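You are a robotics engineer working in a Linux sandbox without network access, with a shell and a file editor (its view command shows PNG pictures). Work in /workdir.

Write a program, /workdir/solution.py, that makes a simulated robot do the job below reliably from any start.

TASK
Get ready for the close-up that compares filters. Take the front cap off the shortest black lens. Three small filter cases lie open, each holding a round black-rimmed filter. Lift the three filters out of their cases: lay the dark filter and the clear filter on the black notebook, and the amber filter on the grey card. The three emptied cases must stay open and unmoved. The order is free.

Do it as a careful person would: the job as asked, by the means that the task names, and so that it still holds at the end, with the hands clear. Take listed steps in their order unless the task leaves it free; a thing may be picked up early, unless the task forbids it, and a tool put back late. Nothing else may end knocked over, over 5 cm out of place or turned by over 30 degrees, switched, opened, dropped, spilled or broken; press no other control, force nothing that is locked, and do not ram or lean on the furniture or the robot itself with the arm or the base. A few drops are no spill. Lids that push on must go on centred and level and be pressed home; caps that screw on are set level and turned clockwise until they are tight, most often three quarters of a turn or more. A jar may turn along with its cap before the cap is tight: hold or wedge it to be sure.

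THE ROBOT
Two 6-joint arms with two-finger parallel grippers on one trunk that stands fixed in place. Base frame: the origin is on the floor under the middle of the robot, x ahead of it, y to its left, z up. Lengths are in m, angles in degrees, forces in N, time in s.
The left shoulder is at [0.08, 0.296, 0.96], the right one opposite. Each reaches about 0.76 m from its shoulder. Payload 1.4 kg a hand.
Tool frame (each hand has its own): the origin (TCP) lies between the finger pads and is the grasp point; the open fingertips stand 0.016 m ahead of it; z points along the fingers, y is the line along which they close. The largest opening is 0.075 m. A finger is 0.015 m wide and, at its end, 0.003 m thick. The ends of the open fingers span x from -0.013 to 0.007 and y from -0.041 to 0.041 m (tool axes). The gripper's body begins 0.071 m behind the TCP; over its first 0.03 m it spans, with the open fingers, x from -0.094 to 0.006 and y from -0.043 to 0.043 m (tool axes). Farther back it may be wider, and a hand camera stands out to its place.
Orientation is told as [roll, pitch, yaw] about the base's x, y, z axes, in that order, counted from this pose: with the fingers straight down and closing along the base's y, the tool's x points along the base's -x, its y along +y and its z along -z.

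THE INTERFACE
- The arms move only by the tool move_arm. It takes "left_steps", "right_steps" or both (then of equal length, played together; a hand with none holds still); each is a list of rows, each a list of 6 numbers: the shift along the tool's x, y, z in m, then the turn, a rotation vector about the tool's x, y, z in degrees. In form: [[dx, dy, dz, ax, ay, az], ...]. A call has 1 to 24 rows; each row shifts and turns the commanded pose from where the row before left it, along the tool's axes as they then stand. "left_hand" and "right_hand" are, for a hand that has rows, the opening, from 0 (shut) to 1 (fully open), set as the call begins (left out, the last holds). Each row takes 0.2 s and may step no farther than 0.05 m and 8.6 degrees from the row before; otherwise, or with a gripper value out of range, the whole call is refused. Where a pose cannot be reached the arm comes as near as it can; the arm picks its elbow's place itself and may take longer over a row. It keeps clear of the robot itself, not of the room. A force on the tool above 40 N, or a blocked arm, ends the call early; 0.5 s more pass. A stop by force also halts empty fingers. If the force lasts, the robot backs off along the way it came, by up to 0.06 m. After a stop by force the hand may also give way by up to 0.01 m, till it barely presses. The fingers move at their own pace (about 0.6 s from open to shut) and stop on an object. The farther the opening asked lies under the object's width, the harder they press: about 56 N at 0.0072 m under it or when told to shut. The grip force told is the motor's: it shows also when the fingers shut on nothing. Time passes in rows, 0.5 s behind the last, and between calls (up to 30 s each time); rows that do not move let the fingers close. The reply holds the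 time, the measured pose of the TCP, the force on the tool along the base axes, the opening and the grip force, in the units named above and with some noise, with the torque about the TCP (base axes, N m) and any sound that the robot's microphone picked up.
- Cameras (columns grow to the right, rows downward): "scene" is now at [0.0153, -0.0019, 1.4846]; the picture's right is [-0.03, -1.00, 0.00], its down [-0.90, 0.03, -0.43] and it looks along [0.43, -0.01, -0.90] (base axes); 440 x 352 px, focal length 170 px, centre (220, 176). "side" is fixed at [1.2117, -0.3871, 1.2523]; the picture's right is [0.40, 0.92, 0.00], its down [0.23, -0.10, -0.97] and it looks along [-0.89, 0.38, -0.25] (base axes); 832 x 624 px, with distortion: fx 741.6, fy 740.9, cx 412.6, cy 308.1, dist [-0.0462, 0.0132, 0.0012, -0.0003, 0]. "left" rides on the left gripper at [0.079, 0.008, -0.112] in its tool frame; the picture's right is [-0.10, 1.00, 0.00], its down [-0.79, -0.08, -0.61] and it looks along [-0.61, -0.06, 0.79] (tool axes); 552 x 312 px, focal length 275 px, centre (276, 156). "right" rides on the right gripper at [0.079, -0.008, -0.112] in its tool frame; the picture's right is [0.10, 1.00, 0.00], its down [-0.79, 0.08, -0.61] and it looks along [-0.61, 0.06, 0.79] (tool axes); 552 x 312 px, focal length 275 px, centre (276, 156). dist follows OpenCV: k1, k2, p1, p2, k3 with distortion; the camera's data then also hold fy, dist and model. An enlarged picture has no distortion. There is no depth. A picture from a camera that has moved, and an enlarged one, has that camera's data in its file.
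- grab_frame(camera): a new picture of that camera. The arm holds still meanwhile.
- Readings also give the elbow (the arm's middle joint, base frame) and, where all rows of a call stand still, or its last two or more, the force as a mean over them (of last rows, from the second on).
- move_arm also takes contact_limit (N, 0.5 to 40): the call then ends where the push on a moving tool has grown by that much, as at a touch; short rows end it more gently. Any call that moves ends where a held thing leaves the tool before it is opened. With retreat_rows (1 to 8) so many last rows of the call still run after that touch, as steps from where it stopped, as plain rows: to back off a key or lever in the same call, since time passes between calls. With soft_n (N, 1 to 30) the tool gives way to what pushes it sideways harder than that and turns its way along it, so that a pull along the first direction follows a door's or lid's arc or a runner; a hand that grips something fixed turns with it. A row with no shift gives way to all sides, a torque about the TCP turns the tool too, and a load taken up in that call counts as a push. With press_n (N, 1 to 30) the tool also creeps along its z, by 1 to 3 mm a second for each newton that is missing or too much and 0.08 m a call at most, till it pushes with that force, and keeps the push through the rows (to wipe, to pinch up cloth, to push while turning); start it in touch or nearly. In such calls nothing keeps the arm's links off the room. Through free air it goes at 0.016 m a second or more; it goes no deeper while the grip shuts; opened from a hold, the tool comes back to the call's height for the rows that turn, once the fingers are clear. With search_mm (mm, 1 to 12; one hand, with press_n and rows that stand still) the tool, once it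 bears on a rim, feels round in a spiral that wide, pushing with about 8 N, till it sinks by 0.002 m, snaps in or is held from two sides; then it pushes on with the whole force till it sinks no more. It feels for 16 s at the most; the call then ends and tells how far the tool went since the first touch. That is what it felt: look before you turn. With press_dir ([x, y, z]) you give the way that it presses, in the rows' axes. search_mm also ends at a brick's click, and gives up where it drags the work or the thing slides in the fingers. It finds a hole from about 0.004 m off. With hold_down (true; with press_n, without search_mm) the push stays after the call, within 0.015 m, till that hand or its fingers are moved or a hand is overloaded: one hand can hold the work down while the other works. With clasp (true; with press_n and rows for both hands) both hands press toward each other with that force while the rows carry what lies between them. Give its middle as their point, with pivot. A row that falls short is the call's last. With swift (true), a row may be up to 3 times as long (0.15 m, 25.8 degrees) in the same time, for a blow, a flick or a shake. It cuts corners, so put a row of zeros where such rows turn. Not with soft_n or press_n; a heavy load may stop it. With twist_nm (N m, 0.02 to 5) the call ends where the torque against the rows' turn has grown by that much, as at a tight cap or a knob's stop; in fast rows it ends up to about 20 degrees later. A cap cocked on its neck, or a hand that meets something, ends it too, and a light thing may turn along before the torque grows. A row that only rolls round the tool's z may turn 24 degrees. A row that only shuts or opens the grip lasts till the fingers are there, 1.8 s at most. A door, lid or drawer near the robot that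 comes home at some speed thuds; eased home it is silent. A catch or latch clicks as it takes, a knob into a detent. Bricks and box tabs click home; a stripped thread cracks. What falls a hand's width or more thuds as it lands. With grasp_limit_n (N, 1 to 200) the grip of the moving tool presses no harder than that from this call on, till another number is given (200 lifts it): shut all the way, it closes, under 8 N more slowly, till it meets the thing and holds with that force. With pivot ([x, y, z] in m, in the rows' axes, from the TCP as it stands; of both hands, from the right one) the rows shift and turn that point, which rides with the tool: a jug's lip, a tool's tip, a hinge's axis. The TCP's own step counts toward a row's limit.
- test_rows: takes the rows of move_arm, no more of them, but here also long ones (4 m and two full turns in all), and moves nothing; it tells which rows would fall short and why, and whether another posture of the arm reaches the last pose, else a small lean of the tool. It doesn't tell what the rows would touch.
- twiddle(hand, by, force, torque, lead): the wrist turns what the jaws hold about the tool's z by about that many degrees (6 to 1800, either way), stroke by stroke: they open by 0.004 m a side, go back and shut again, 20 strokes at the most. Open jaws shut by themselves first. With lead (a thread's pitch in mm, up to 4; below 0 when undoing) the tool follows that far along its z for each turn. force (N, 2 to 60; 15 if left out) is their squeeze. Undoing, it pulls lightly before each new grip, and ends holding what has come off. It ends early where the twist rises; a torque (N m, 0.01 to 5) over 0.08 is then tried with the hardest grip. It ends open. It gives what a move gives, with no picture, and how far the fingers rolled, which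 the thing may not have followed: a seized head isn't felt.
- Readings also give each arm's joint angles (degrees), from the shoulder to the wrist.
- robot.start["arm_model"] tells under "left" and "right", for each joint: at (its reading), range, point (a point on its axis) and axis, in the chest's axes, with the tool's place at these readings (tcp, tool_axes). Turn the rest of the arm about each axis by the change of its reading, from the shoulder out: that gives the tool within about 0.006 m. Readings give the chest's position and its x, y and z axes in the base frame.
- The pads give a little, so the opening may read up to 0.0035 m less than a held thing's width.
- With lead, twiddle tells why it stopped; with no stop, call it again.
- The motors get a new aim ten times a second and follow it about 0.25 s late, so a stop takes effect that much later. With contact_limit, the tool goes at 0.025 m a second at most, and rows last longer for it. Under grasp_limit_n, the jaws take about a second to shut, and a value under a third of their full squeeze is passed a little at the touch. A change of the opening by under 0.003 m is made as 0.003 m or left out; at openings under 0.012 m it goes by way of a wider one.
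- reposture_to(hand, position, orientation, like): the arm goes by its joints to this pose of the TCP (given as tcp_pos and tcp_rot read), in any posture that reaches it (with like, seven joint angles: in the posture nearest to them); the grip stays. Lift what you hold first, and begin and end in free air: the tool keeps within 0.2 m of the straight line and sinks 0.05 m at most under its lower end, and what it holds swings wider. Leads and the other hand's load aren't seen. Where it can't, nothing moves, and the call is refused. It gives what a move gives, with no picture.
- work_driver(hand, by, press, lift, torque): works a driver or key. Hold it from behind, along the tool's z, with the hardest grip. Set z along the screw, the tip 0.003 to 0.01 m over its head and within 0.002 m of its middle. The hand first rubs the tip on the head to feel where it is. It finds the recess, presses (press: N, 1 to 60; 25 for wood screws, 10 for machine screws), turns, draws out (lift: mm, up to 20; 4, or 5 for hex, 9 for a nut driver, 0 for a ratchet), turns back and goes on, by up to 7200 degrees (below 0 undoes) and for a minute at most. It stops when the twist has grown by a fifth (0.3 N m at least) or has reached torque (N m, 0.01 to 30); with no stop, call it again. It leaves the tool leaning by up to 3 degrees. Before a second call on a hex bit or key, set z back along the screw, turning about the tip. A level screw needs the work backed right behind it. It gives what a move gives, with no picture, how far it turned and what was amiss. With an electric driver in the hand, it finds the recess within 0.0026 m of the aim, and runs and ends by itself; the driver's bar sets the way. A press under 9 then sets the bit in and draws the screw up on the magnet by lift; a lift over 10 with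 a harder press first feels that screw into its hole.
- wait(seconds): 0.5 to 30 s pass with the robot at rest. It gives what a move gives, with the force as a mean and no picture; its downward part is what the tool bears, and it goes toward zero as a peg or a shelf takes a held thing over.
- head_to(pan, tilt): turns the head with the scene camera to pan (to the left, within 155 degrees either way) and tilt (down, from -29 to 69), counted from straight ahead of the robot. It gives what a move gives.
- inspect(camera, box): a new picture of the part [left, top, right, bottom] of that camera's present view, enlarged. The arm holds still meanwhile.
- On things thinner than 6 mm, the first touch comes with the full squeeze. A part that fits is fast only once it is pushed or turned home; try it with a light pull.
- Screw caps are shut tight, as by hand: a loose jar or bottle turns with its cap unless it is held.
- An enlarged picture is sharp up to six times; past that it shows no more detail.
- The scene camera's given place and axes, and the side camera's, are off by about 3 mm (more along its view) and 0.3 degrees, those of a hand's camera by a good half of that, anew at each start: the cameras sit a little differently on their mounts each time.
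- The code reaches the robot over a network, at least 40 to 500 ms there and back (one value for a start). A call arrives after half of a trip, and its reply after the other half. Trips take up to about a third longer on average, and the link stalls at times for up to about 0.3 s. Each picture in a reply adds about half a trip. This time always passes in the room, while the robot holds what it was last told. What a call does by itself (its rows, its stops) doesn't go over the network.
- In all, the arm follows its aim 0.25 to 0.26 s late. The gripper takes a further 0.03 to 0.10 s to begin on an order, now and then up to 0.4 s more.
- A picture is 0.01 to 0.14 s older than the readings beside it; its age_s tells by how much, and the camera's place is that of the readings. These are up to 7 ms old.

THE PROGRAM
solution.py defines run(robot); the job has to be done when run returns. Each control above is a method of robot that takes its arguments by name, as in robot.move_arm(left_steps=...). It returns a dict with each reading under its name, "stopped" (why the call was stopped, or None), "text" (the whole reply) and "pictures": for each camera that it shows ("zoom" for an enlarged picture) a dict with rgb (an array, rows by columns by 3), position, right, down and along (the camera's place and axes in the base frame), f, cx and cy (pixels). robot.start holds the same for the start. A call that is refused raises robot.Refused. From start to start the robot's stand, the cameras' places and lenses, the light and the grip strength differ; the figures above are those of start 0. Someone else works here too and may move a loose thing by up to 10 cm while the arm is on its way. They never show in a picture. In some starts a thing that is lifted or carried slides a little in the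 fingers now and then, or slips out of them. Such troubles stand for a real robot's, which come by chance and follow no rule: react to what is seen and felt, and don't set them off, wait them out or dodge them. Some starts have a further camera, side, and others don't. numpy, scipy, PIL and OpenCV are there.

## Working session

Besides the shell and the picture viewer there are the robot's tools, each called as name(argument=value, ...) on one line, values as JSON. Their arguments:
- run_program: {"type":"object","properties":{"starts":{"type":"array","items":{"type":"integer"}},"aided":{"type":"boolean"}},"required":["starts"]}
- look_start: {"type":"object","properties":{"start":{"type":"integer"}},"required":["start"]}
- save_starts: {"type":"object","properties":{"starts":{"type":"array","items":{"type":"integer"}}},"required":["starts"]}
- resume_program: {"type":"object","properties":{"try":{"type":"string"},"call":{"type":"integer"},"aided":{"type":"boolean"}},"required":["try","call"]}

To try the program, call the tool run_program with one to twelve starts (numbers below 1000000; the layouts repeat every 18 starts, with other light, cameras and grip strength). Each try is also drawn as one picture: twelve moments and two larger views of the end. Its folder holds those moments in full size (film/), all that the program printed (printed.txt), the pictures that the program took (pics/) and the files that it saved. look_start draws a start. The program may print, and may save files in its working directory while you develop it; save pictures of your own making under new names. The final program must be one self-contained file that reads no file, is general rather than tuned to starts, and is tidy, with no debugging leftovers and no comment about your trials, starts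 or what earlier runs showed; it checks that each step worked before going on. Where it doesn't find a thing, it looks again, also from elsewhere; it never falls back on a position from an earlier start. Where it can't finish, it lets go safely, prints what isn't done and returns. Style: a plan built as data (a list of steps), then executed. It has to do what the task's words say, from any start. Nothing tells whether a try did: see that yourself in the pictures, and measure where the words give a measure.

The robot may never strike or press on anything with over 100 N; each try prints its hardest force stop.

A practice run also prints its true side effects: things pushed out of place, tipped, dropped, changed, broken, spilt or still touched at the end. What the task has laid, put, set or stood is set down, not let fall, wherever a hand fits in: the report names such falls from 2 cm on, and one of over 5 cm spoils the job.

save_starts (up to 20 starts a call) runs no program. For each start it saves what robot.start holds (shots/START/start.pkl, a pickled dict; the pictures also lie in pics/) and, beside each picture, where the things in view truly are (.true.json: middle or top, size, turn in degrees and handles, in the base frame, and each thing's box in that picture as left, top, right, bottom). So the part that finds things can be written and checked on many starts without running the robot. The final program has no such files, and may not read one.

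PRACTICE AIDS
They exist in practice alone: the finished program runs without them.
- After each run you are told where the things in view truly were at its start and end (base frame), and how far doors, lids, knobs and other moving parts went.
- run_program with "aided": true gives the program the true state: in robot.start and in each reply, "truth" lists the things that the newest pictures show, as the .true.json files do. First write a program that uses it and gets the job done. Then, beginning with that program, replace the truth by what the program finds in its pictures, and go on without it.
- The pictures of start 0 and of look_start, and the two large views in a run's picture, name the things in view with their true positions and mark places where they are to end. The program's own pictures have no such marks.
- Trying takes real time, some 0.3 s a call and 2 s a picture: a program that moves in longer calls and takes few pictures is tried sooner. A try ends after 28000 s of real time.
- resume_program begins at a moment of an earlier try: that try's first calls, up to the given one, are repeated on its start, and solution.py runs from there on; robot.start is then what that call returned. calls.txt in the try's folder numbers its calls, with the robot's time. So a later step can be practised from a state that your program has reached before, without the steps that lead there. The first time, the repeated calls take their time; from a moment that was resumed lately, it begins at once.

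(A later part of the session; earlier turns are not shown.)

```bash
cd /workdir && cut -c1-170 runs/007_start0/dbg.txt | head -125
```

```text
[9]    fingers [1.8 0.2 0.2] 0.88 creep [ 0.4 -0.4  0.0]
[9] sight [-1.7  2.3  0.2] [ 1.7 -0.1  0.2] 0.93
[10]  hover t 0.0661 0.1 err [-3.7 -0.6  0.6] [-0.2  0.2  0.4] tip [ 509.9 -218.7  929.0] lag [-3.3 -4.1  1.4] F [-4.4, -1.2, -0.6]
[11]    fingers [ 1.8  1.1 -0.2] 0.81 creep [ 0.3  0.4 -0.3]
[11] sight [-2.5  1.6  0.4] [ 1.5 -0.0  0.0] 0.81
[11]   seen t 0.0661 0.1 err [-2.7 -0.3  0.4] [-0.1  0.1  0.4] tip [ 509.9 -218.7  929.0] lag [-3.3 -4.1  1.4] F [-4.4, -1.2, -0.6]
[12]  hover t 0.0661 0.1 err [ 4.4 -0.9  4.8] [-0.3 -0.9  0.5] tip [ 516.6 -216.1  922.6] lag [ 1.1 -3.2  6.3] F [3.3, -0.2, 3.2]
[13]    fingers [1.3 1.3 0.3] 0.71 creep [-0.1  0.7  0.2]
[13] sight [-2.2  1.6  0.6] [ 1.8 -0.2  0.3] 0.93
[13]   seen t 0.0661 0.1 err [ 4.2 -0.7  4.7] [-0.5 -0.6  0.5] tip [ 516.6 -216.1  922.6] lag [ 1.1 -3.2  6.3] F [3.3, -0.2, 3.2]
[14]  hover t 0.0661 0.1 err [ 0.8  0.8 -2.6] [ 0.2  0.0 -0.4] tip [ 512.9 -215.9  915.3] lag [ 1.4 -2.1  3.7] F [-2.6, -0.5, 0.7]
[15]    fingers [1.4 0.8 0.0] 0.55 creep [ 0.1  0.0 -0.2]
[15] sight [-2.1  0.6  0.5] [ 1.8 -0.2  0.2] 0.94
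[15]   seen t 0.0661 0.1 err [ 1.1  1.7 -2.6] [ 0.3  0.0 -0.4] tip [ 512.9 -215.9  915.3] lag [ 1.4 -2.1  3.7] F [-2.6, -0.5, 0.7]
[16]  hover t 0.0661 0.0 err [ 0.4  0.5 -2.4] [ 0.2  0.1 -0.3] tip [ 512.8 -217.3  915.3] lag [ 1.6 -1.4  1.3] F [-3.2, 0.2, -2.3]
[17]    fingers [1.5 2.1 0.1] 0.55 creep [-0.1  1.0 -0.1]
[17] sight [-2.0  0.6  0.7] [ 1.8 -0.3  0.2] 0.92
[17]   seen t 0.0661 0.0 err [ 0.2  0.5 -2.7] [ 0.2  0.2 -0.3] tip [ 512.8 -217.3  915.3] lag [ 1.6 -1.4  1.3] F [-3.2, 0.2, -2.3]
[18]  down t 0.0661 0.1 err [-0.2  0.8  6.1] [ 0.1  0.2 -0.0] tip [ 512.3 -217.1  913.1] lag [ 1.0 -0.7  2.1] F [2.45, 0.53, 1.38]
[19]  down t 0.0661 0.1 err [0.3 0.1 5.2] [-0.0  0.1 -0.1] tip [ 513.0 -217.7  912.2] lag [ 1.3 -0.6  4.2] F [0.91, 0.3, 1.91]
[20]  down t 0.0661 0.0 err [0.7 0.4 1.9] [ 0.2 -0.3  0.2] tip [ 513.3 -217.0  909.0] lag [1.7 0.1 4.0] F [3.67, 1.09, 2.72]
[21]  down t 0.0661 0.2 err [0.9 0.8 1.9] [ 0.2 -0.3  0.3] tip [ 513.3 -216.6  909.0] lag [2.2 1.1 5.5] F [1.24, -0.01, 2.08]
[22]  down t 0.0661 0.2 err [1.0 0.6 1.7] [ 0.2 -0.4  0.3] tip [ 513.4 -216.7  908.8] lag [2.8 2.0 6.8] F [3.56, 0.41, 4.07]
[23]    fingers [-3.1  0.3 -1.3] 0.31 creep [-0.0 -0.1 -0.2]
[23] sight [-1.8 -1.6  1.0] [ 1.5 -0.1 -0.5] 0.87 moved [ 0.1 -2.2  0.3]
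[24] shut t 0.0592 16.7 err [1.0 0.3 1.4] [-0.0 -0.3  0.3] tip [ 513.6 -217.0  908.5] lag [3.0 1.8 6.5] F [-1.01, 0.12, 1.67]
[25] shut t 0.0592 16.4 err [1.1 0.2 1.5] [-0.0 -0.3  0.3] tip [ 513.7 -217.1  908.6] lag [3.1 1.7 6.6] F [-1.47, -0.11, 1.51]
[26]    fingers [-2.4  0.6 -2.5] 0.4 creep [ 0.0 -0.1 -0.1]
[27]  up t 0.0592 16.4 err [0.9 0.1 1.7] [-0.0 -0.3  0.3] tip [ 513.6 -217.2  908.8] lag [3.0 1.7 2.8] F [-2.37, -0.16, -0.81]
[28]  up t 0.0592 16.6 err [-2.6  1.0  2.5] [0.3 0.6 0.3] tip [ 510.0 -217.9  909.5] lag [-0.5  1.1 -0.4] F [-5.19, -0.64, -2.12]
[29]  up t 0.0592 16.3 err [-3.3  1.5  5.5] [0.4 0.8 0.4] tip [ 509.2 -217.8  912.5] lag [-1.4  1.3 -1.4] F [-4.15, -0.37, -2.46]
[30]  up t 0.0592 16.5 err [-3.6  1.3  7.7] [0.4 1.0 0.3] tip [ 508.9 -218.2  914.7] lag [-1.6  1.0 -3.2] F [-4.39, 0.02, -3.16]
[31]  up t 0.0592 16.5 err [-4.5  1.5 10.0] [0.4 1.2 0.3] tip [ 508.1 -218.4  917.0] lag [-2.4  0.9 -4.9] F [-3.03, -0.55, -2.73]
[32]  up t 0.0592 16.4 err [-3.7  1.3 14.4] [0.4 1.2 0.3] tip [ 508.9 -218.4  921.4] lag [-1.6  1.1 -4.5] F [-2.43, -0.28, -2.26]
[33]  up t 0.0592 17.0 err [-4.2  1.3 17.2] [0.4 1.4 0.3] tip [ 508.3 -218.8  924.2] lag [-2.1  0.9 -5.7] F [-3.08, -0.33, -2.57]
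[34]    fingers [-2.9  0.5 -1.1] 0.33 creep [-0.1  0.1  0.1]
[35] over t 0.0592 16.9 err [ 1.3  0.6 19.8] [-0.6  0.0 -0.1] tip [ 495.4 -338.8  926.0] lag [-1.0  0.9 -3.9] F [1.4, 0.3, -0.2]
[37]  set t 0.0592 16.5 err [ 0.5  0.4 17.3] [-0.5  0.0 -0.0] tip [ 494.6 -338.9  923.5] lag [-1.8  0.7 -3.9] F [3.94, -0.08, 0.68]
[38]  set t 0.0592 16.8 err [ 0.4  0.4 15.1] [-0.6  0.0  0.0] tip [ 494.6 -338.9  921.3] lag [-1.8  0.8 -3.6] F [4.12, -0.25, 0.9]
[39]  set t 0.0592 15.9 err [ 0.6  0.2 13.8] [-0.5 -0.2  0.0] tip [ 494.8 -339.0  920.0] lag [-1.6  0.6 -2.4] F [3.57, 0.04, 1.35]
[40]  set t 0.0592 16.4 err [ 1.3  0.1 13.0] [-0.6 -0.3 -0.0] tip [ 495.5 -339.1  919.2] lag [-0.9  0.6 -0.7] F [3.46, -0.01, 1.14]
[41]  set t 0.0592 16.5 err [ 1.5 -0.1 11.0] [-0.5 -0.5 -0.0] tip [ 495.7 -339.3  917.3] lag [-0.7  0.4 -0.2] F [2.73, 0.01, 1.17]
[42]  set t 0.0592 16.4 err [ 0.8 -0.2  8.2] [-0.6 -0.4 -0.0] tip [ 495.1 -339.3  914.4] lag [-1.3  0.4 -0.5] F [2.31, -0.1, 1.06]
[43]  set t 0.0592 16.5 err [ 1.5 -0.2  7.3] [-0.6 -0.6 -0.1] tip [ 495.7 -339.2  913.6] lag [-0.7  0.5  1.1] F [2.4, 0.14, 1.65]
[44]  set t 0.0592 16.1 err [ 2.2 -0.3  6.0] [-0.6 -0.8 -0.0] tip [ 496.5 -339.3  912.3] lag [0.1 0.4 2.3] F [2.75, 0.37, 1.5]
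[45]  set t 0.0592 16.2 err [ 1.8 -0.5  4.1] [-0.6 -0.8 -0.0] tip [ 496.1 -339.4  910.4] lag [-0.3  0.3  2.9] F [1.64, 0.41, 1.34]
[46]  set t 0.0592 16.6 err [ 1.3 -0.6  1.5] [-0.6 -0.8 -0.0] tip [ 495.6 -339.4  907.8] lag [-0.8  0.3  2.8] F [1.34, 0.08, 1.64]
[47]  set t 0.0592 16.2 err [ 2.5 -0.9  1.1] [-0.7 -1.1 -0.0] tip [ 496.8 -339.7  907.3] lag [ 0.4 -0.0  4.9] F [0.83, 0.09, 2.43]
[48]  set t 0.0592 16.3 err [ 3.4 -0.8  1.0] [-0.6 -1.3  0.1] tip [ 497.6 -339.6  907.2] lag [1.2 0.1 7.3] F [1.92, -0.31, 4.04]
[49] ease t 0.0592 16.0 err [ 3.4 -1.0  1.2] [-0.6 -1.3 -0.0] tip [ 497.6 -339.8  907.4] lag [ 1.2 -0.1  3.5] F [-0.3, 0.7, 0.5]
[50] open t 0.0702 0.0 err [ 3.4 -0.9  1.2] [-0.6 -1.3 -0.0] tip [ 497.6 -339.7  907.4] lag [ 1.2 -0.0  3.5] F [-1.88, 0.58, -0.1]
[51] clear t 0.0702 0.0 err [ 1.3  0.0 20.9] [-0.4 -0.1 -0.0] tip [ 495.5 -339.4  927.1] lag [-0.9  0.2 -6.8] F [-3.0, 1.4, -2.4]
[52]    fingers [ 1.5  1.0 -0.0] 0.73 creep [-0.0  0.3 -0.1]
[60]    fingers [ 1.5  0.9 -0.0] 0.98 creep [-0.0  0.1 -0.0]
[60] sight [-6.1  1.7  2.7] [ 1.7  0.0 -0.0] 0.68
[61]  hover t 0.0702 0.0 err [-3.4 -0.8 -1.0] [-0.5  0.3 -0.1] tip [ 476.3 -119.1  988.7] lag [-3.6 -2.5  1.1] F [-6.0, -2.2, -1.9]
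[62]    fingers [ 1.6  0.8 -0.1] 0.9 creep [ 0.0  0.1 -0.0]
[62] sight [-5.5 -0.9  2.5] [ 1.7  0.3 -0.0] 0.74
[62]   seen t 0.0702 0.0 err [-4.4  1.8 -0.9] [-0.4  0.0 -0.0] tip [ 476.3 -119.1  988.7] lag [-3.6 -2.5  1.1] F [-6.0, -2.2, -1.9]
[63]  hover t 0.0702 0.1 err [3.8 1.9 4.8] [ 0.2 -0.7  0.3] tip [ 484.5 -118.8  983.3] lag [ 0.3 -0.8  5.9] F [3.4, 2.6, 2.8]
[64]    fingers [1.9 0.7 0.3] 0.92 creep [0.2 0.2 0.2]
[64] sight [-5.6 -1.0  2.4] [ 1.7  0.6 -0.0] 0.76
[64]   seen t 0.0702 0.1 err [3.5 2.1 4.9] [ 0.1 -1.0  0.3] tip [ 484.5 -118.8  983.3] lag [ 0.3 -0.8  5.9] F [3.4, 2.6, 2.8]
[65]  hover t 0.0702 0.1 err [ 1.4  0.8 -0.4] [ 0.1 -0.2  0.2] tip [ 482.3 -120.0  978.1] lag [ 1.7 -0.0  5.6] F [3.9, 2.0, 3.1]
[66]    fingers [1.8 0.5 0.3] 0.96 creep [ 0.1 -0.2  0.3]
[66] sight [-5.9 -1.1  2.8] [ 1.8  0.9 -0.0] 0.71
[66]   seen t 0.0702 0.1 err [ 1.3  1.0 -0.7] [ 0.1 -0.5  0.2] tip [ 482.3 -120.0  978.1] lag [ 1.7 -0.0  5.6] F [3.9, 2.0, 3.1]
[67]  hover t 0.0702 0.1 err [ 0.7  0.5 -1.3] [ 0.1 -0.3  0.2] tip [ 481.7 -120.5  977.5] lag [2.4 0.5 4.3] F [0.5, 0.9, 1.0]
[68]    fingers [ 1.4  0.9 -0.2] 0.96 creep [-0.2  0.1 -0.1]
[68] sight [-6.2 -1.0  3.0] [ 1.8  1.2 -0.0] 0.71
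[68]   seen t 0.0702 0.1 err [ 0.7  0.2 -1.5] [ 0.1 -0.6  0.2] tip [ 481.7 -120.5  977.5] lag [2.4 0.5 4.3] F [0.5, 0.9, 1.0]
[69]  down t 0.0702 0.0 err [-1.8 -1.3  6.7] [ 0.0  0.5 -0.1] tip [ 479.2 -121.9  974.0] lag [ 0.6 -0.8  3.8] F [-4.18, -1.27, -1.57]
[70]  down t 0.0702 0.0 err [-0.5 -0.3  2.2] [ 0.0  0.4 -0.1] tip [ 480.3 -120.8  969.5] lag [ 0.0 -1.1  2.3] F [0.63, 0.09, 1.35]
[71]  down t 0.0702 0.0 err [-0.3 -0.0  2.1] [ 0.0  0.3 -0.1] tip [ 480.5 -120.5  969.4] lag [-0.3 -1.2  3.8] F [-0.06, 0.14, 1.5]
[72]  down t 0.0702 0.1 err [-0.1  0.6 -4.5] [0.0 0.3 0.0] tip [ 480.6 -119.7  962.8] lag [-0.5 -0.5 -1.3] F [3.34, 1.72, 1.59]
[73]    fingers [ 1.3  0.9 -0.0] 0.94 creep [-0.2  0.2  0.0]
[73] sight [-6.7 -0.2  3.0] [ 1.8  1.2 -0.0] 0.61 moved [-0.5  0.7  0.0]
[74] shut t 0.0647 17.1 err [ 0.1  0.4 -4.5] [0.0 0.3 0.0] tip [ 480.8 -119.9  962.8] lag [-0.3 -0.7 -1.3] F [0.85, 0.52, 0.54]
[75] shut t 0.0647 16.5 err [ 0.1  0.4 -4.5] [0.0 0.3 0.0] tip [ 480.8 -119.9  962.8] lag [-0.3 -0.7 -1.3] F [1.19, 0.81, 0.01]
[76]    fingers [1.5 0.9 0.2] 0.71 creep [-0.1  0.2  0.1]
[77]  up t 0.0647 16.3 err [-0.2  0.5 -4.4] [0.0 0.3 0.0] tip [ 480.5 -119.8  962.9] lag [-0.7 -0.4 -5.2] F [-3.22, -1.63, -3.81]
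[78]  up t 0.0647 16.8 err [-4.1 -2.0 -4.0] [-0.4  1.3 -0.0] tip [ 476.7 -122.2  963.3] lag [-4.6 -2.7 -8.9] F [-6.01, -2.49, -5.73]
[79]  up t 0.0647 16.4 err [-5.8 -2.4 -0.6] [-0.7  1.9 -0.0] tip [ 475.0 -122.8  966.7] lag [-6.4 -3.2 -9.4] F [-6.85, -3.1, -6.85]
[80]  up t 0.0647 16.5 err [-6.5 -2.1  3.4] [-0.7  1.9 -0.0] tip [ 474.4 -122.6  970.7] lag [-7.0 -2.9 -9.4] F [-5.79, -2.84, -5.98]
[81]  up t 0.0647 16.9 err [-6.4 -2.2  7.4] [-0.7  1.8 -0.0] tip [ 474.5 -122.8  974.7] lag [-7.0 -2.9 -9.4] F [-7.18, -3.63, -6.58]
[82]  up t 0.0647 16.9 err [-6.1 -2.2 11.2] [-0.7  1.9 -0.1] tip [ 474.9 -123.0  978.5] lag [-6.7 -3.0 -9.6] F [-6.31, -3.05, -6.68]
[83]  up t 0.0647 16.9 err [-5.7 -1.7 16.1] [-0.7  1.7 -0.1] tip [ 475.5 -122.6  983.4] lag [-6.2 -2.5 -8.7] F [-6.5, -3.12, -6.39]
[84]    fingers [1.5 0.7 0.3] 0.69 creep [-0.1 -0.2  0.1]
[85] over t 0.0647 17.0 err [ 1.5  2.3 70.9] [-0.8  1.1  0.3] tip [413.9 -58.3 976.9] lag [ -3.3  -2.4 -15.3] F [4.4, 2.5, -1.0]
[87] low t 0.0647 16.2 err [12.1  3.4 55.7] [ 2.1 -7.2 -0.2] tip [424.3 -56.8 961.6] lag [ 9.9 -0.8 28.3] F [0.2, 0.9, 10.5]
[88]  set t 0.0647 16.7 err [13.2  3.2 55.2] [ 2.1 -7.6 -0.3] tip [425.4 -56.9 961.0] lag [11.0 -0.9 30.2] F [0.65, 1.04, 11.74]
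[89]  set t 0.0647 16.5 err [13.9  3.2 55.4] [ 2.1 -7.8 -0.3] tip [426.0 -56.9 961.2] lag [11.7 -0.9 32.9] F [0.19, 0.93, 11.99]
[90]  set t 0.0647 17.0 err [15.0  3.3 55.1] [ 2.1 -8.5 -0.4] tip [427.1 -56.8 960.9] lag [12.8 -0.8 35.1] F [0.16, 1.3, 13.14]
[91]  set t 0.0647 16.9 err [15.9  3.3 55.0] [ 2.1 -8.7 -0.4] tip [428.1 -56.8 960.8] lag [13.7 -0.8 37.5] F [-0.7, 0.54, 13.73]
[92]  set t 0.0647 16.9 err [16.8  3.6 54.8] [ 2.2 -9.0 -0.4] tip [429.0 -56.5 960.5] lag [14.6 -0.5 39.8] F [-0.22, 0.75, 14.06]
[93]  set t 0.0647 16.9 err [18.1  3.5 54.9] [ 2.2 -9.5 -0.3] tip [430.2 -56.7 960.6] lag [15.8 -0.7 42.3] F [-1.74, -0.4, 13.86]
[94]  set t 0.0647 16.5 err [19.3  3.8 54.6] [  2.2 -10.0  -0.3] tip [431.4 -56.3 960.3] lag [17.1 -0.3 44.6] F [-1.48, 0.28, 14.85]
[95]  set t 0.0647 17.3 err [20.9  4.1 54.6] [  2.3 -10.4  -0.3] tip [433.0 -55.9 960.3] lag [18.7  0.1 47.0] F [-2.0, 0.43, 15.79]
[96]  set t 0.0647 16.2 err [23.3  5.0 54.9] [  2.4 -11.1  -0.4] tip [435.4 -55.1 960.5] lag [21.1  0.9 49.8] F [-1.84, 0.33, 16.27]
[97]  set t 0.0647 17.0 err [24.9  5.2 54.7] [  2.4 -11.6  -0.3] tip [437.0 -54.9 960.3] lag [22.7  1.1 52.0] F [-2.21, 0.17, 15.92]
[98]  set t 0.0647 16.7 err [27.0  5.5 54.5] [  2.6 -12.1  -0.3] tip [439.1 -54.6 960.1] lag [24.7  1.4 54.4] F [-2.75, -0.37, 16.02]
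[99]  set t 0.0647 17.3 err [29.1  6.3 54.5] [  2.8 -12.8  -0.4] tip [441.3 -53.8 960.0] lag [26.9  2.2 56.8] F [-2.91, -0.57, 16.86]
[100]  set t 0.0647 17.1 err [30.1  6.7 54.6] [  2.9 -13.1  -0.4] tip [442.2 -53.4 960.2] lag [27.9  2.6 59.4] F [-2.96, -0.94, 17.47]
[101]  set t 0.0647 16.8 err [31.2  6.7 54.6] [  3.0 -13.5  -0.5] tip [443.4 -53.4 960.1] lag [29.0  2.6 61.8] F [-3.27, -1.12, 16.94]
[102]  set t 0.0647 16.3 err [33.2  7.5 54.7] [  3.1 -14.2  -0.6] tip [445.3 -52.6 960.2] lag [31.0  3.4 64.4] F [-4.02, -1.63, 18.05]
[103]  set t 0.0647 16.6 err [35.0  7.8 54.7] [  3.2 -14.7  -0.5] tip [447.1 -52.3 960.2] lag [32.8  3.7 67.0] F [-3.56, -1.71, 17.82]
[104] ease t 0.0647 17.2 err [35.4  7.7 54.9] [  3.2 -14.7  -0.6] tip [447.5 -52.4 960.3] lag [33.2  3.6 63.1] F [-5.2, -3.8, 14.5]
[105] open t 0.0696 0.1 err [37.0 11.1 55.5] [  4.0 -15.1  -0.3] tip [449.1 -49.0 961.0] lag [34.8  7.0 63.8] F [-4.66, -1.99, 14.82]
[106] clear t 0.0696 0.0 err [29.7 11.0 56.9] [  3.8 -11.5  -0.3] tip [441.9 -49.2 962.6] lag [27.6  6.8 35.3] F [-4.5, -4.1, 5.3]
[107]    fingers [1.5 0.9 0.0] 0.73 creep [-0.4  0.2 -0.1]
[115]    fingers [-0.5  1.5  0.5] 0.83 creep [-0.2 -0.1  0.8]
[115] sight [  3.8 -11.4   5.1] [-3.6 -2.5  3.3] 0.93
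[116]  hover t 0.0661 0.0 err [-4.5  1.3 -1.1] [ 0.5  0.6 -0.6] tip [512.3 258.7 931.8] lag [-3.7  3.3  1.2] F [-6.4, -0.5, -1.7]
[117]    fingers [-0.3  1.4  0.1] 0.91 creep [-0.1  0.0  0.4]
[117] sight [  0.6 -11.4   4.5] [-4.0 -2.2  3.0] 0.94
[117]   seen t 0.0661 0.0 err [-1.5  1.6 -0.7] [ 1.0  0.5 -0.6] tip [512.3 258.7 931.8] lag [-3.7  3.3  1.2] F [-6.4, -0.5, -1.7]
[118]  hover t 0.0661 0.1 err [ 5.1 -0.3  4.9] [ 0.1 -1.1 -0.1] tip [518.6 255.3 926.9] lag [1.1 2.5 6.4] F [0.1, 0.5, 2.5]
[119]    fingers [-0.4  1.6  0.3] 0.91 creep [-0.2  0.0  0.5]
[119] sight [ -0.0 -11.2   4.4] [-4.1 -2.1  2.9] 0.9
[119]   seen t 0.0661 0.1 err [ 5.8 -0.4  5.0] [ 0.2 -1.2 -0.1] tip [518.6 255.3 926.9] lag [1.1 2.5 6.4] F [0.1, 0.5, 2.5]
[120]  hover t 0.0661 0.0 err [ 0.9 -0.2 -1.0] [-0.0 -0.1 -0.1] tip [514.0 255.9 920.7] lag [2.0 2.1 5.5] F [1.1, -0.4, 2.2]
[121]    fingers [-0.5  1.2  0.3] 0.85 creep [-0.4 -0.2  0.4]
[121] sight [ -0.1 -10.1   4.6] [-4.1 -2.1  3.0] 0.95
[121]   seen t 0.0661 0.0 err [ 1.1 -1.3 -1.2] [-0.0 -0.1 -0.1] tip [514.0 255.9 920.7] lag [2.0 2.1 5.5] F [1.1, -0.4, 2.2]
[122]  hover t 0.0661 0.0 err [ 0.2 -0.2 -2.0] [-0.1  0.1  0.1] tip [513.4 257.1 919.8] lag [2.3 1.7 3.5] F [-2.8, -1.4, -0.3]
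```

View /workdir/runs/007_start0/film.png

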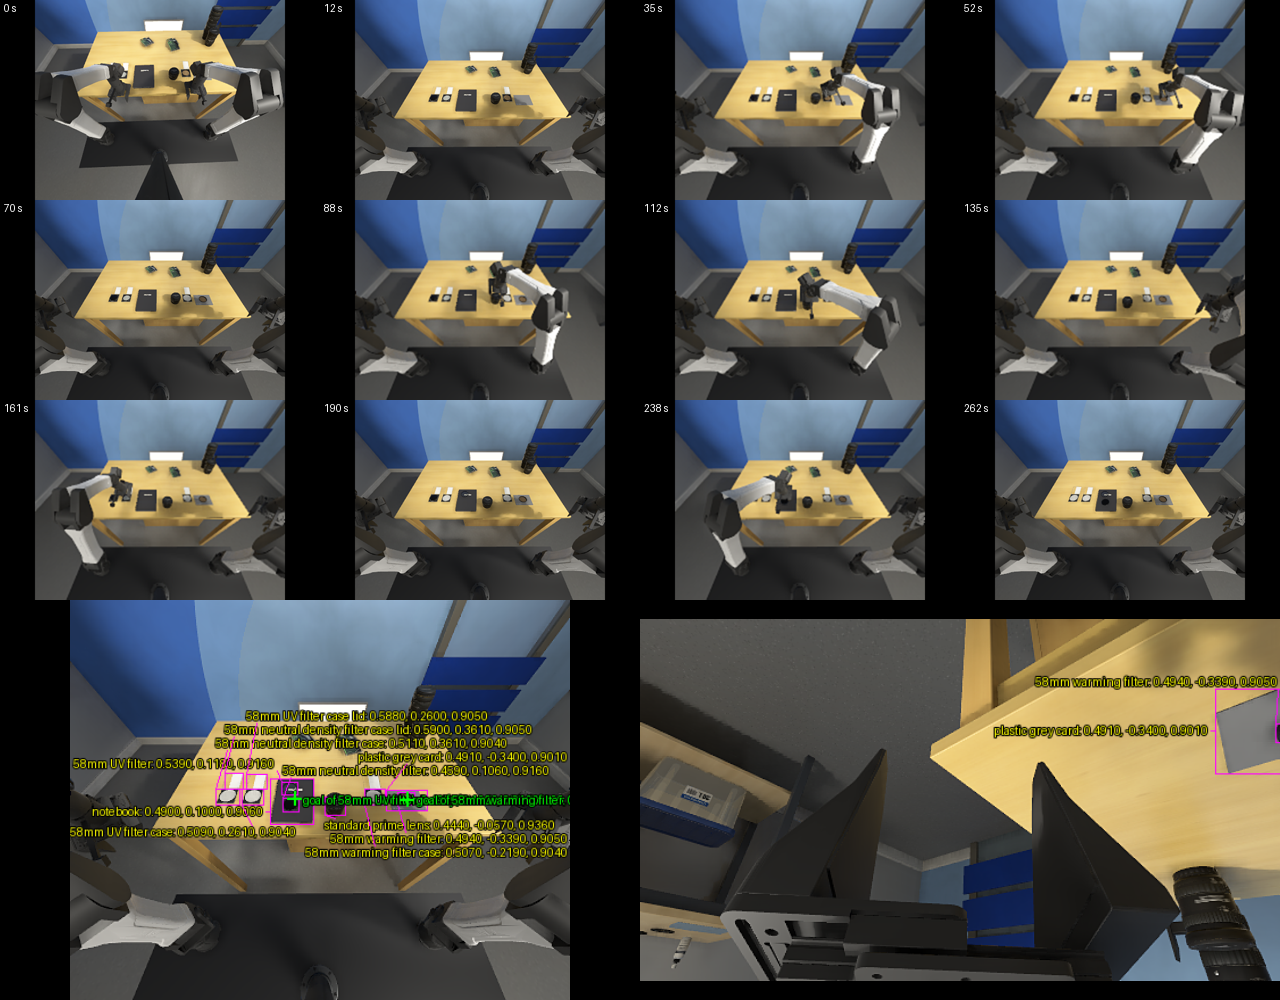

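```bash
cd /workdir && cut -c1-170 runs/007_start0/dbg.txt | tail -n +126 | grep -v fingers | sed 's/ F \[/ F[/; s/tip \[[^]]*\]//' | head -90; ls runs/007_start0/pics | grep png | tr '\n' ' '
```

```text
[123] sight [ 0.0 -8.8  4.4] [-4.1 -2.1  3.2] 0.93
[123]   seen t 0.0661 0.0 err [ 0.3 -1.5 -1.9] [-0.1  0.1  0.1]  lag [2.3 1.7 3.5] F[-2.8, -1.4, -0.3]
[124]  hover t 0.0661 0.0 err [-0.3 -1.8 -1.9] [-0.2  0.3  0.1]  lag [ 1.7 -0.1  1.7] F[-1.2, 0.5, -0.3]
[125] sight [-0.0 -8.3  5.0] [-4.0 -2.1  3.2] 0.9
[125]   seen t 0.0661 0.0 err [-0.2 -2.1 -2.5] [-0.3  0.3  0.1]  lag [ 1.7 -0.1  1.7] F[-1.2, 0.5, -0.3]
[126]  hover t 0.0661 0.0 err [-0.3 -1.1 -2.1] [-0.2  0.2  0.1]  lag [ 1.3 -1.2 -0.4] F[2.4, 0.1, 0.0]
[127] sight [ 0.1 -7.7  5.0] [-4.0 -2.2  3.3] 0.92
[127]   seen t 0.0661 0.0 err [-0.4 -1.6 -2.2] [-0.2  0.3  0.1]  lag [ 1.3 -1.2 -0.4] F[2.4, 0.1, 0.0]
[128]  hover t 0.0661 0.0 err [-1.4 -0.5 -2.0] [-0.2  0.5 -0.1]  lag [-0.1 -1.6 -2.4] F[6.0, -1.2, 1.2]
[129] sight [ 0.6 -8.1  5.5] [-4.0 -2.3  3.2] 0.92
[129]   seen t 0.0661 0.0 err [-2.0 -0.3 -2.4] [-0.2  0.6 -0.1]  lag [-0.1 -1.6 -2.4] F[6.0, -1.2, 1.2]
[130]  hover t 0.0661 0.0 err [-1.5  0.1 -2.4] [-0.1  0.5  0.0]  lag [-1.4 -1.5 -4.8] F[-1.9, -0.6, -0.7]
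[131] sight [ 0.6 -8.0  5.2] [-3.9 -2.2  3.2] 0.93
[131]   seen t 0.0661 0.0 err [-1.4 -0.0 -2.1] [-0.1  0.4  0.0]  lag [-1.4 -1.5 -4.8] F[-1.9, -0.6, -0.7]
[132]  down t 0.0661 0.1 err [2.0 0.4 9.0] [-0.0 -0.4 -0.1]  lag [ 0.5 -1.2 -1.7] F[3.37, -0.32, 1.31]
[133]  down t 0.0661 0.2 err [-0.3  0.4  4.5] [-0.0 -0.1 -0.1]  lag [ 0.3 -0.9 -3.2] F[3.46, -0.07, 0.68]
[134]  down t 0.0661 0.1 err [ 0.7 -0.1  3.2] [-0.0 -0.4  0.0]  lag [ 0.9 -0.9 -1.4] F[0.55, 0.05, 0.63]
[135]  down t 0.0661 0.0 err [0.8 0.1 3.2] [-0.0 -0.4  0.0]  lag [ 1.6 -0.8  0.8] F[2.48, -0.25, 1.45]
[136]  down t 0.0661 0.1 err [ 0.8 -0.4  2.8] [ 0.1 -0.4 -0.1]  lag [ 2.2 -1.2  2.7] F[0.48, 0.19, 1.51]
[137]  down t 0.0661 0.1 err [0.6 0.1 2.6] [-0.0 -0.3  0.0]  lag [ 2.7 -1.2  4.5] F[-2.82, 0.23, 0.08]
[138]  down t 0.0661 0.3 err [ 0.2 -0.3  2.4] [ 0.2 -0.1  0.0]  lag [ 2.8 -1.3  6.1] F[-3.62, 0.79, -0.21]
[139] sight [ 0.4 -8.8  4.7] [-3.9 -2.2  3.0] 0.9 moved [-0.1 -0.9 -0.5]
[140] shut t 0.0586 16.3 err [0.2 0.4 2.6] [ 0.2 -0.1  0.1]  lag [ 3.0 -0.7  6.3] F[-0.24, 0.18, 1.1]
[141] shut t 0.0586 16.6 err [0.2 0.4 2.6] [ 0.2 -0.1  0.1]  lag [ 3.0 -0.7  6.3] F[0.11, -0.03, 1.62]
[143]  up t 0.0586 16.3 err [0.0 1.0 2.6] [ 0.2 -0.1  0.2]  lag [ 3.0 -0.4  2.3] F[-2.27, -0.1, -1.39]
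[144]  up t 0.0586 16.3 err [-2.9  0.6  4.0] [0.1 0.7 0.3]  lag [ 0.2 -0.4 -0.5] F[-3.67, 0.12, -2.13]
[145]  up t 0.0586 15.9 err [-4.1  0.1  5.8] [0.0 1.0 0.1]  lag [-1.0 -0.8 -2.7] F[-2.6, -0.15, -2.01]
[146]  up t 0.0586 17.0 err [-3.9  0.3  9.3] [0.0 1.2 0.3]  lag [-0.7 -0.7 -3.2] F[-3.44, -0.57, -2.86]
[147]  up t 0.0586 16.4 err [-3.5  0.2 12.9] [0.0 1.3 0.3]  lag [-0.3 -0.9 -3.6] F[-3.24, -0.09, -2.24]
[148]  up t 0.0586 16.5 err [-4.5 -0.2 14.9] [0.0 1.5 0.3]  lag [-1.3 -1.2 -5.6] F[-1.15, -0.26, -2.66]
[149]  up t 0.0586 17.1 err [-4.8 -0.0 17.0] [0.0 1.7 0.3]  lag [-1.5 -1.2 -7.5] F[-1.51, -0.26, -2.59]
[151] TROUBLE the left arm stopped: stopped in row 21 (left hand): the held thing left the tool; the commanded pose is now the measured one
[160] sight [ 4.9 -6.6  7.0] [-2.8 -2.9  3.0] 0.87
[161]  hover t 0.0664 0.1 err [-3.5 -2.0 -1.0] [-0.4  0.3 -0.8]  lag [-3.7 -0.5  1.0] F[-9.5, -0.8, -3.5]
[162] sight [ 1.8 -7.7  4.8] [-2.9 -2.7  3.1] 0.94
[162]   seen t 0.0664 0.1 err [-0.5 -1.1  1.1] [-0.2  0.0 -0.8]  lag [-3.7 -0.5  1.0] F[-9.5, -0.8, -3.5]
[163]  hover t 0.0664 0.0 err [4.9 0.2 5.4] [-0.2 -0.8 -0.2]  lag [0.8 0.0 6.6] F[1.0, 0.5, 2.5]
[164] sight [ 1.5 -7.3  4.7] [-2.9 -2.8  3.1] 0.91
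[164]   seen t 0.0664 0.0 err [ 5.2 -0.2  5.4] [-0.1 -0.7 -0.2]  lag [0.8 0.0 6.6] F[1.0, 0.5, 2.5]
[165]  hover t 0.0664 0.1 err [-0.6 -0.2 -3.7] [0.3 0.4 0.1]  lag [ 0.5 -0.4  2.9] F[3.6, 1.4, 1.6]
[166] sight [ 1.3 -6.7  5.0] [-2.9 -2.9  3.1] 0.92
[166]   seen t 0.0664 0.1 err [-0.3 -0.8 -4.0] [0.3 0.5 0.1]  lag [ 0.5 -0.4  2.9] F[3.6, 1.4, 1.6]
[167]  hover t 0.0664 0.1 err [-0.4 -0.5 -3.7] [0.3 0.5 0.1]  lag [ 0.3 -1.0 -0.8] F[-0.3, 0.8, -0.2]
[168] sight [ 1.3 -6.2  5.3] [-3.0 -2.9  3.1] 0.89
[168]   seen t 0.0664 0.1 err [-0.4 -1.0 -4.0] [0.3 0.6 0.1]  lag [ 0.3 -1.0 -0.8] F[-0.3, 0.8, -0.2]
[169]  hover t 0.0664 0.1 err [-0.9 -0.3 -4.0] [-0.1  0.5  0.1]  lag [-0.4 -1.6 -4.8] F[0.5, -0.1, -0.7]
[170] sight [ 1.0 -4.6  5.7] [-3.1 -2.9  3.3] 0.92
[170]   seen t 0.0664 0.1 err [-0.6 -1.9 -4.5] [-0.0  0.6  0.1]  lag [-0.4 -1.6 -4.8] F[0.5, -0.1, -0.7]
[171]  hover t 0.0664 0.0 err [-0.6 -0.3 -3.5] [-0.0  0.4  0.3]  lag [-0.8 -2.1 -8.3] F[0.5, -0.8, -2.8]
[172] sight [ 1.1 -4.5  6.1] [-3.0 -3.0  3.3] 0.91
[172]   seen t 0.0664 0.0 err [-0.7 -0.4 -3.9] [-0.1  0.5  0.3]  lag [-0.8 -2.1 -8.3] F[0.5, -0.8, -2.8]
[173]  hover t 0.0664 0.1 err [-0.1  0.4 -0.5] [-0.1  0.0  0.0]  lag [-0.9 -1.7 -8.8] F[5.8, -0.8, -0.5]
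[174] sight [ 1.3 -4.4  6.3] [-3.0 -2.9  3.3] 0.92
[174]   seen t 0.0664 0.1 err [-0.4  0.3 -0.7] [-0.2 -0.1  0.0]  lag [-0.9 -1.7 -8.8] F[5.8, -0.8, -0.5]
[175]  down t 0.0664 0.0 err [-0.2  0.3 10.5] [-0.2 -0.2  0.0]  lag [-1.3 -1.3 -5.7] F[1.46, -0.26, -0.06]
[176]  down t 0.0664 0.0 err [ 1.8  0.5 10.8] [-0.1 -0.7 -0.1]  lag [ 0.3 -0.7 -2.3] F[2.0, 0.15, 0.99]
[177]  down t 0.0664 0.0 err [ 0.4 -0.1  8.5] [ 0.1 -0.4 -0.3]  lag [ 0.7 -0.7 -1.6] F[1.96, 0.35, 0.88]
[178]  down t 0.0664 0.1 err [-0.1  0.0  7.5] [ 0.1 -0.2 -0.1]  lag [ 0.4 -0.6  0.4] F[-2.46, -0.2, -0.29]
[179]  down t 0.0664 0.0 err [0.3 0.0 7.5] [ 0.1 -0.3 -0.1]  lag [ 0.6 -0.4  3.4] F[-0.15, 0.14, 1.5]
[180]  down t 0.0664 0.1 err [0.8 0.1 6.9] [ 0.1 -0.5 -0.1]  lag [ 1.3 -0.2  5.9] F[0.03, 0.16, 2.09]
[181]  down t 0.0664 0.0 err [-0.9  0.2  2.5] [-0.0  0.1  0.0]  lag [ 0.5 -0.0  4.4] F[-3.05, -0.18, -0.07]
[182]  down t 0.0664 0.1 err [-1.0 -0.0  1.7] [-0.0  0.2  0.0]  lag [-0.6 -0.0  5.2] F[-2.03, -0.66, 1.21]
[183]  down t 0.0664 0.0 err [-0.8 -0.3  1.4] [-0.0  0.2  0.0]  lag [-1.5 -0.3  6.5] F[-3.32, -0.07, 1.83]
[184]  down t 0.0664 0.0 err [2.9 0.6 1.3] [ 0.1 -0.7  0.0]  lag [1.3 0.4 7.9] F[0.06, 0.11, 3.22]
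[185] sight [ 2.0 -5.5  5.2] [-2.8 -3.7  3.5] 0.85 moved [ 0.7 -1.1 -1.1]
[186] shut t 0.0586 16.5 err [ 3.2 -0.1  1.2] [-0.0 -0.7 -0.1]  lag [ 1.6 -0.4  7.9] F[-1.9, 0.17, 2.32]
[187] shut t 0.0586 15.9 err [ 3.2 -0.1  1.2] [-0.0 -0.7 -0.1]  lag [ 1.6 -0.4  7.9] F[-0.16, 0.17, 2.94]
[189]  up t 0.0586 16.3 err [ 3.1 -0.1  1.4] [-0.0 -0.7 -0.1]  lag [ 1.7 -0.6  4.1] F[-2.6, -0.29, 0.1]
[190]  up t 0.0586 16.6 err [ 0.5 -0.2  2.2] [-0.1 -0.1  0.1]  lag [-0.7 -0.8  0.8] F[-5.03, -0.97, -2.33]
[191]  up t 0.0586 16.1 err [ 0.7 -0.4  5.2] [-0.1  0.1  0.1]  lag [-0.5 -1.1 -0.2] F[-4.61, -0.91, -1.84]
[192]  up t 0.0586 15.7 err [ 0.6 -0.5  8.8] [-0.2  0.3  0.1]  lag [-0.5 -1.1 -0.6] F[-3.81, -0.59, -2.19]
[193]  up t 0.0586 15.8 err [ 0.6 -0.2 11.3] [-0.2  0.4  0.2]  lag [-0.5 -0.9 -2.1] F[-3.63, -1.05, -1.74]
[194]  up t 0.0586 16.4 err [ 0.2 -0.6 14.5] [-0.2  0.5  0.2]  lag [-0.9 -1.4 -2.9] F[-2.89, -0.39, -2.08]
[195]  up t 0.0586 16.3 err [ 0.4 -0.6 17.0] [-0.2  0.6  0.2]  lag [-0.6 -1.4 -4.4] F[-2.69, -0.8, -2.24]
[198] over t 0.0586 16.9 err [ 1.5  1.9 17.0] [-0.2 -0.4 -0.4]  lag [0.0 1.3 0.6] F[-2.8, 3.0, -1.8]
[200]  set t 0.0586 16.0 err [ 1.4  1.4 16.9] [-0.2 -0.3 -0.5]  lag [-0.1  0.8  3.0] F[-0.32, 1.0, 0.98]
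[201]  set t 0.0586 16.5 err [ 1.4  0.8 15.8] [-0.3 -0.5 -0.4]  lag [0.0 0.2 4.4] F[0.96, 0.12, 2.0]
[202]  set t 0.0586 16.4 err [ 1.8  0.6 13.9] [-0.3 -0.5 -0.4]  lag [ 0.5 -0.1  5.1] F[0.14, 0.42, 2.16]
[203]  set t 0.0586 16.2 err [ 1.7  0.6 11.5] [-0.3 -0.5 -0.4]  lag [ 0.5 -0.2  5.2] F[0.34, 0.7, 2.3]
[204]  set t 0.0586 15.7 err [1.0 1.0 9.3] [-0.3 -0.5 -0.4]  lag [-0.1  0.0  5.4] F[-0.1, 0.35, 1.63]
[205]  set t 0.0586 16.7 err [0.7 1.1 6.8] [-0.3 -0.5 -0.4]  lag [-0.3  0.0  5.4] F[0.12, 0.78, 1.96]
[206]  set t 0.0586 16.3 err [0.9 0.9 4.4] [-0.3 -0.5 -0.4]  lag [ 0.1 -0.3  5.5] F[0.88, -0.14, 1.98]
[207]  set t 0.0586 17.0 err [0.8 0.9 2.4] [-0.3 -0.5 -0.4]  lag [ 0.1 -0.4  6.0] F[0.0, 0.76, 1.8]
[208]  set t 0.0586 16.2 err [2.1 0.4 1.8] [-0.5 -0.8 -0.4]  lag [ 1.4 -0.9  8.0] F[0.93, -0.14, 3.17]
[209]  set t 0.0586 16.2 err [ 3.8 -0.6  1.5] [-0.7 -1.2 -0.4]  lag [ 3.1 -1.9 10.3] F[1.42, -0.47, 4.71]
[210] ease t 0.0586 16.6 err [ 3.8 -0.6  1.8] [-0.7 -1.2 -0.4]  lag [ 3.1 -1.9  6.6] F[0.0, -0.1, 2.0]
[211] open t 0.0696 0.1 err [ 3.7 -0.3  1.3] [-0.7 -1.1 -0.2]  lag [ 3.0 -1.7  6.1] F[-0.42, 0.57, 1.44]
[212] clear t 0.0696 0.1 err [ 0.7  0.7 20.3] [-0.1  0.2 -0.2]  lag [-1.0  0.3 -5.2] F[-2.5, 1.7, -1.8]
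000_left.png 000_right.png 000_scene.png 000_side.png 006_scene.png 007_zoom.png 008_zoom.png 009_zoom.png 012_zoom.png 014_zoom.png 016_zoom.png 018_zoom.png 020_zoom.png 028_zoom.png 031_zoom.png 041_zoom.png 044_right.png 063_zoom.png 066_scene.png 067_zoom.png 068_zoom.png 069_zoom.png 073_zoom.png 075_zoom.png 077_zoom.png 079_zoom.png 082_zoom.png 088_zoom.png 091_zoom.png 101_zoom.png 103_right.png 128_zoom.png 132_scene.png 133_zoom.png 134_zoom.png 135_zoom.png 137_zoom.png 140_zoom.png 142_zoom.png 144_zoom.png 146_zoom.png 148_zoom.png 150_zoom.png 152_zoom.png 155_zoom.png 164_zoom.png 167_zoom.png 176_zoom.png 182_scene.png 183_zoom.png 184_zoom.png 185_zoom.png 187_zoom.png 189_zoom.png 191_zoom.png 193_zoom.png 196_zoom.png 198_zoom.png 200_zoom.png 202_zoom.png 214_zoom.png 217_zoom.png 226_zoom.png 230_left.png 245_zoom.png 248_scene.png 249_zoom.png 250_zoom.png 251_zoom.png 
```

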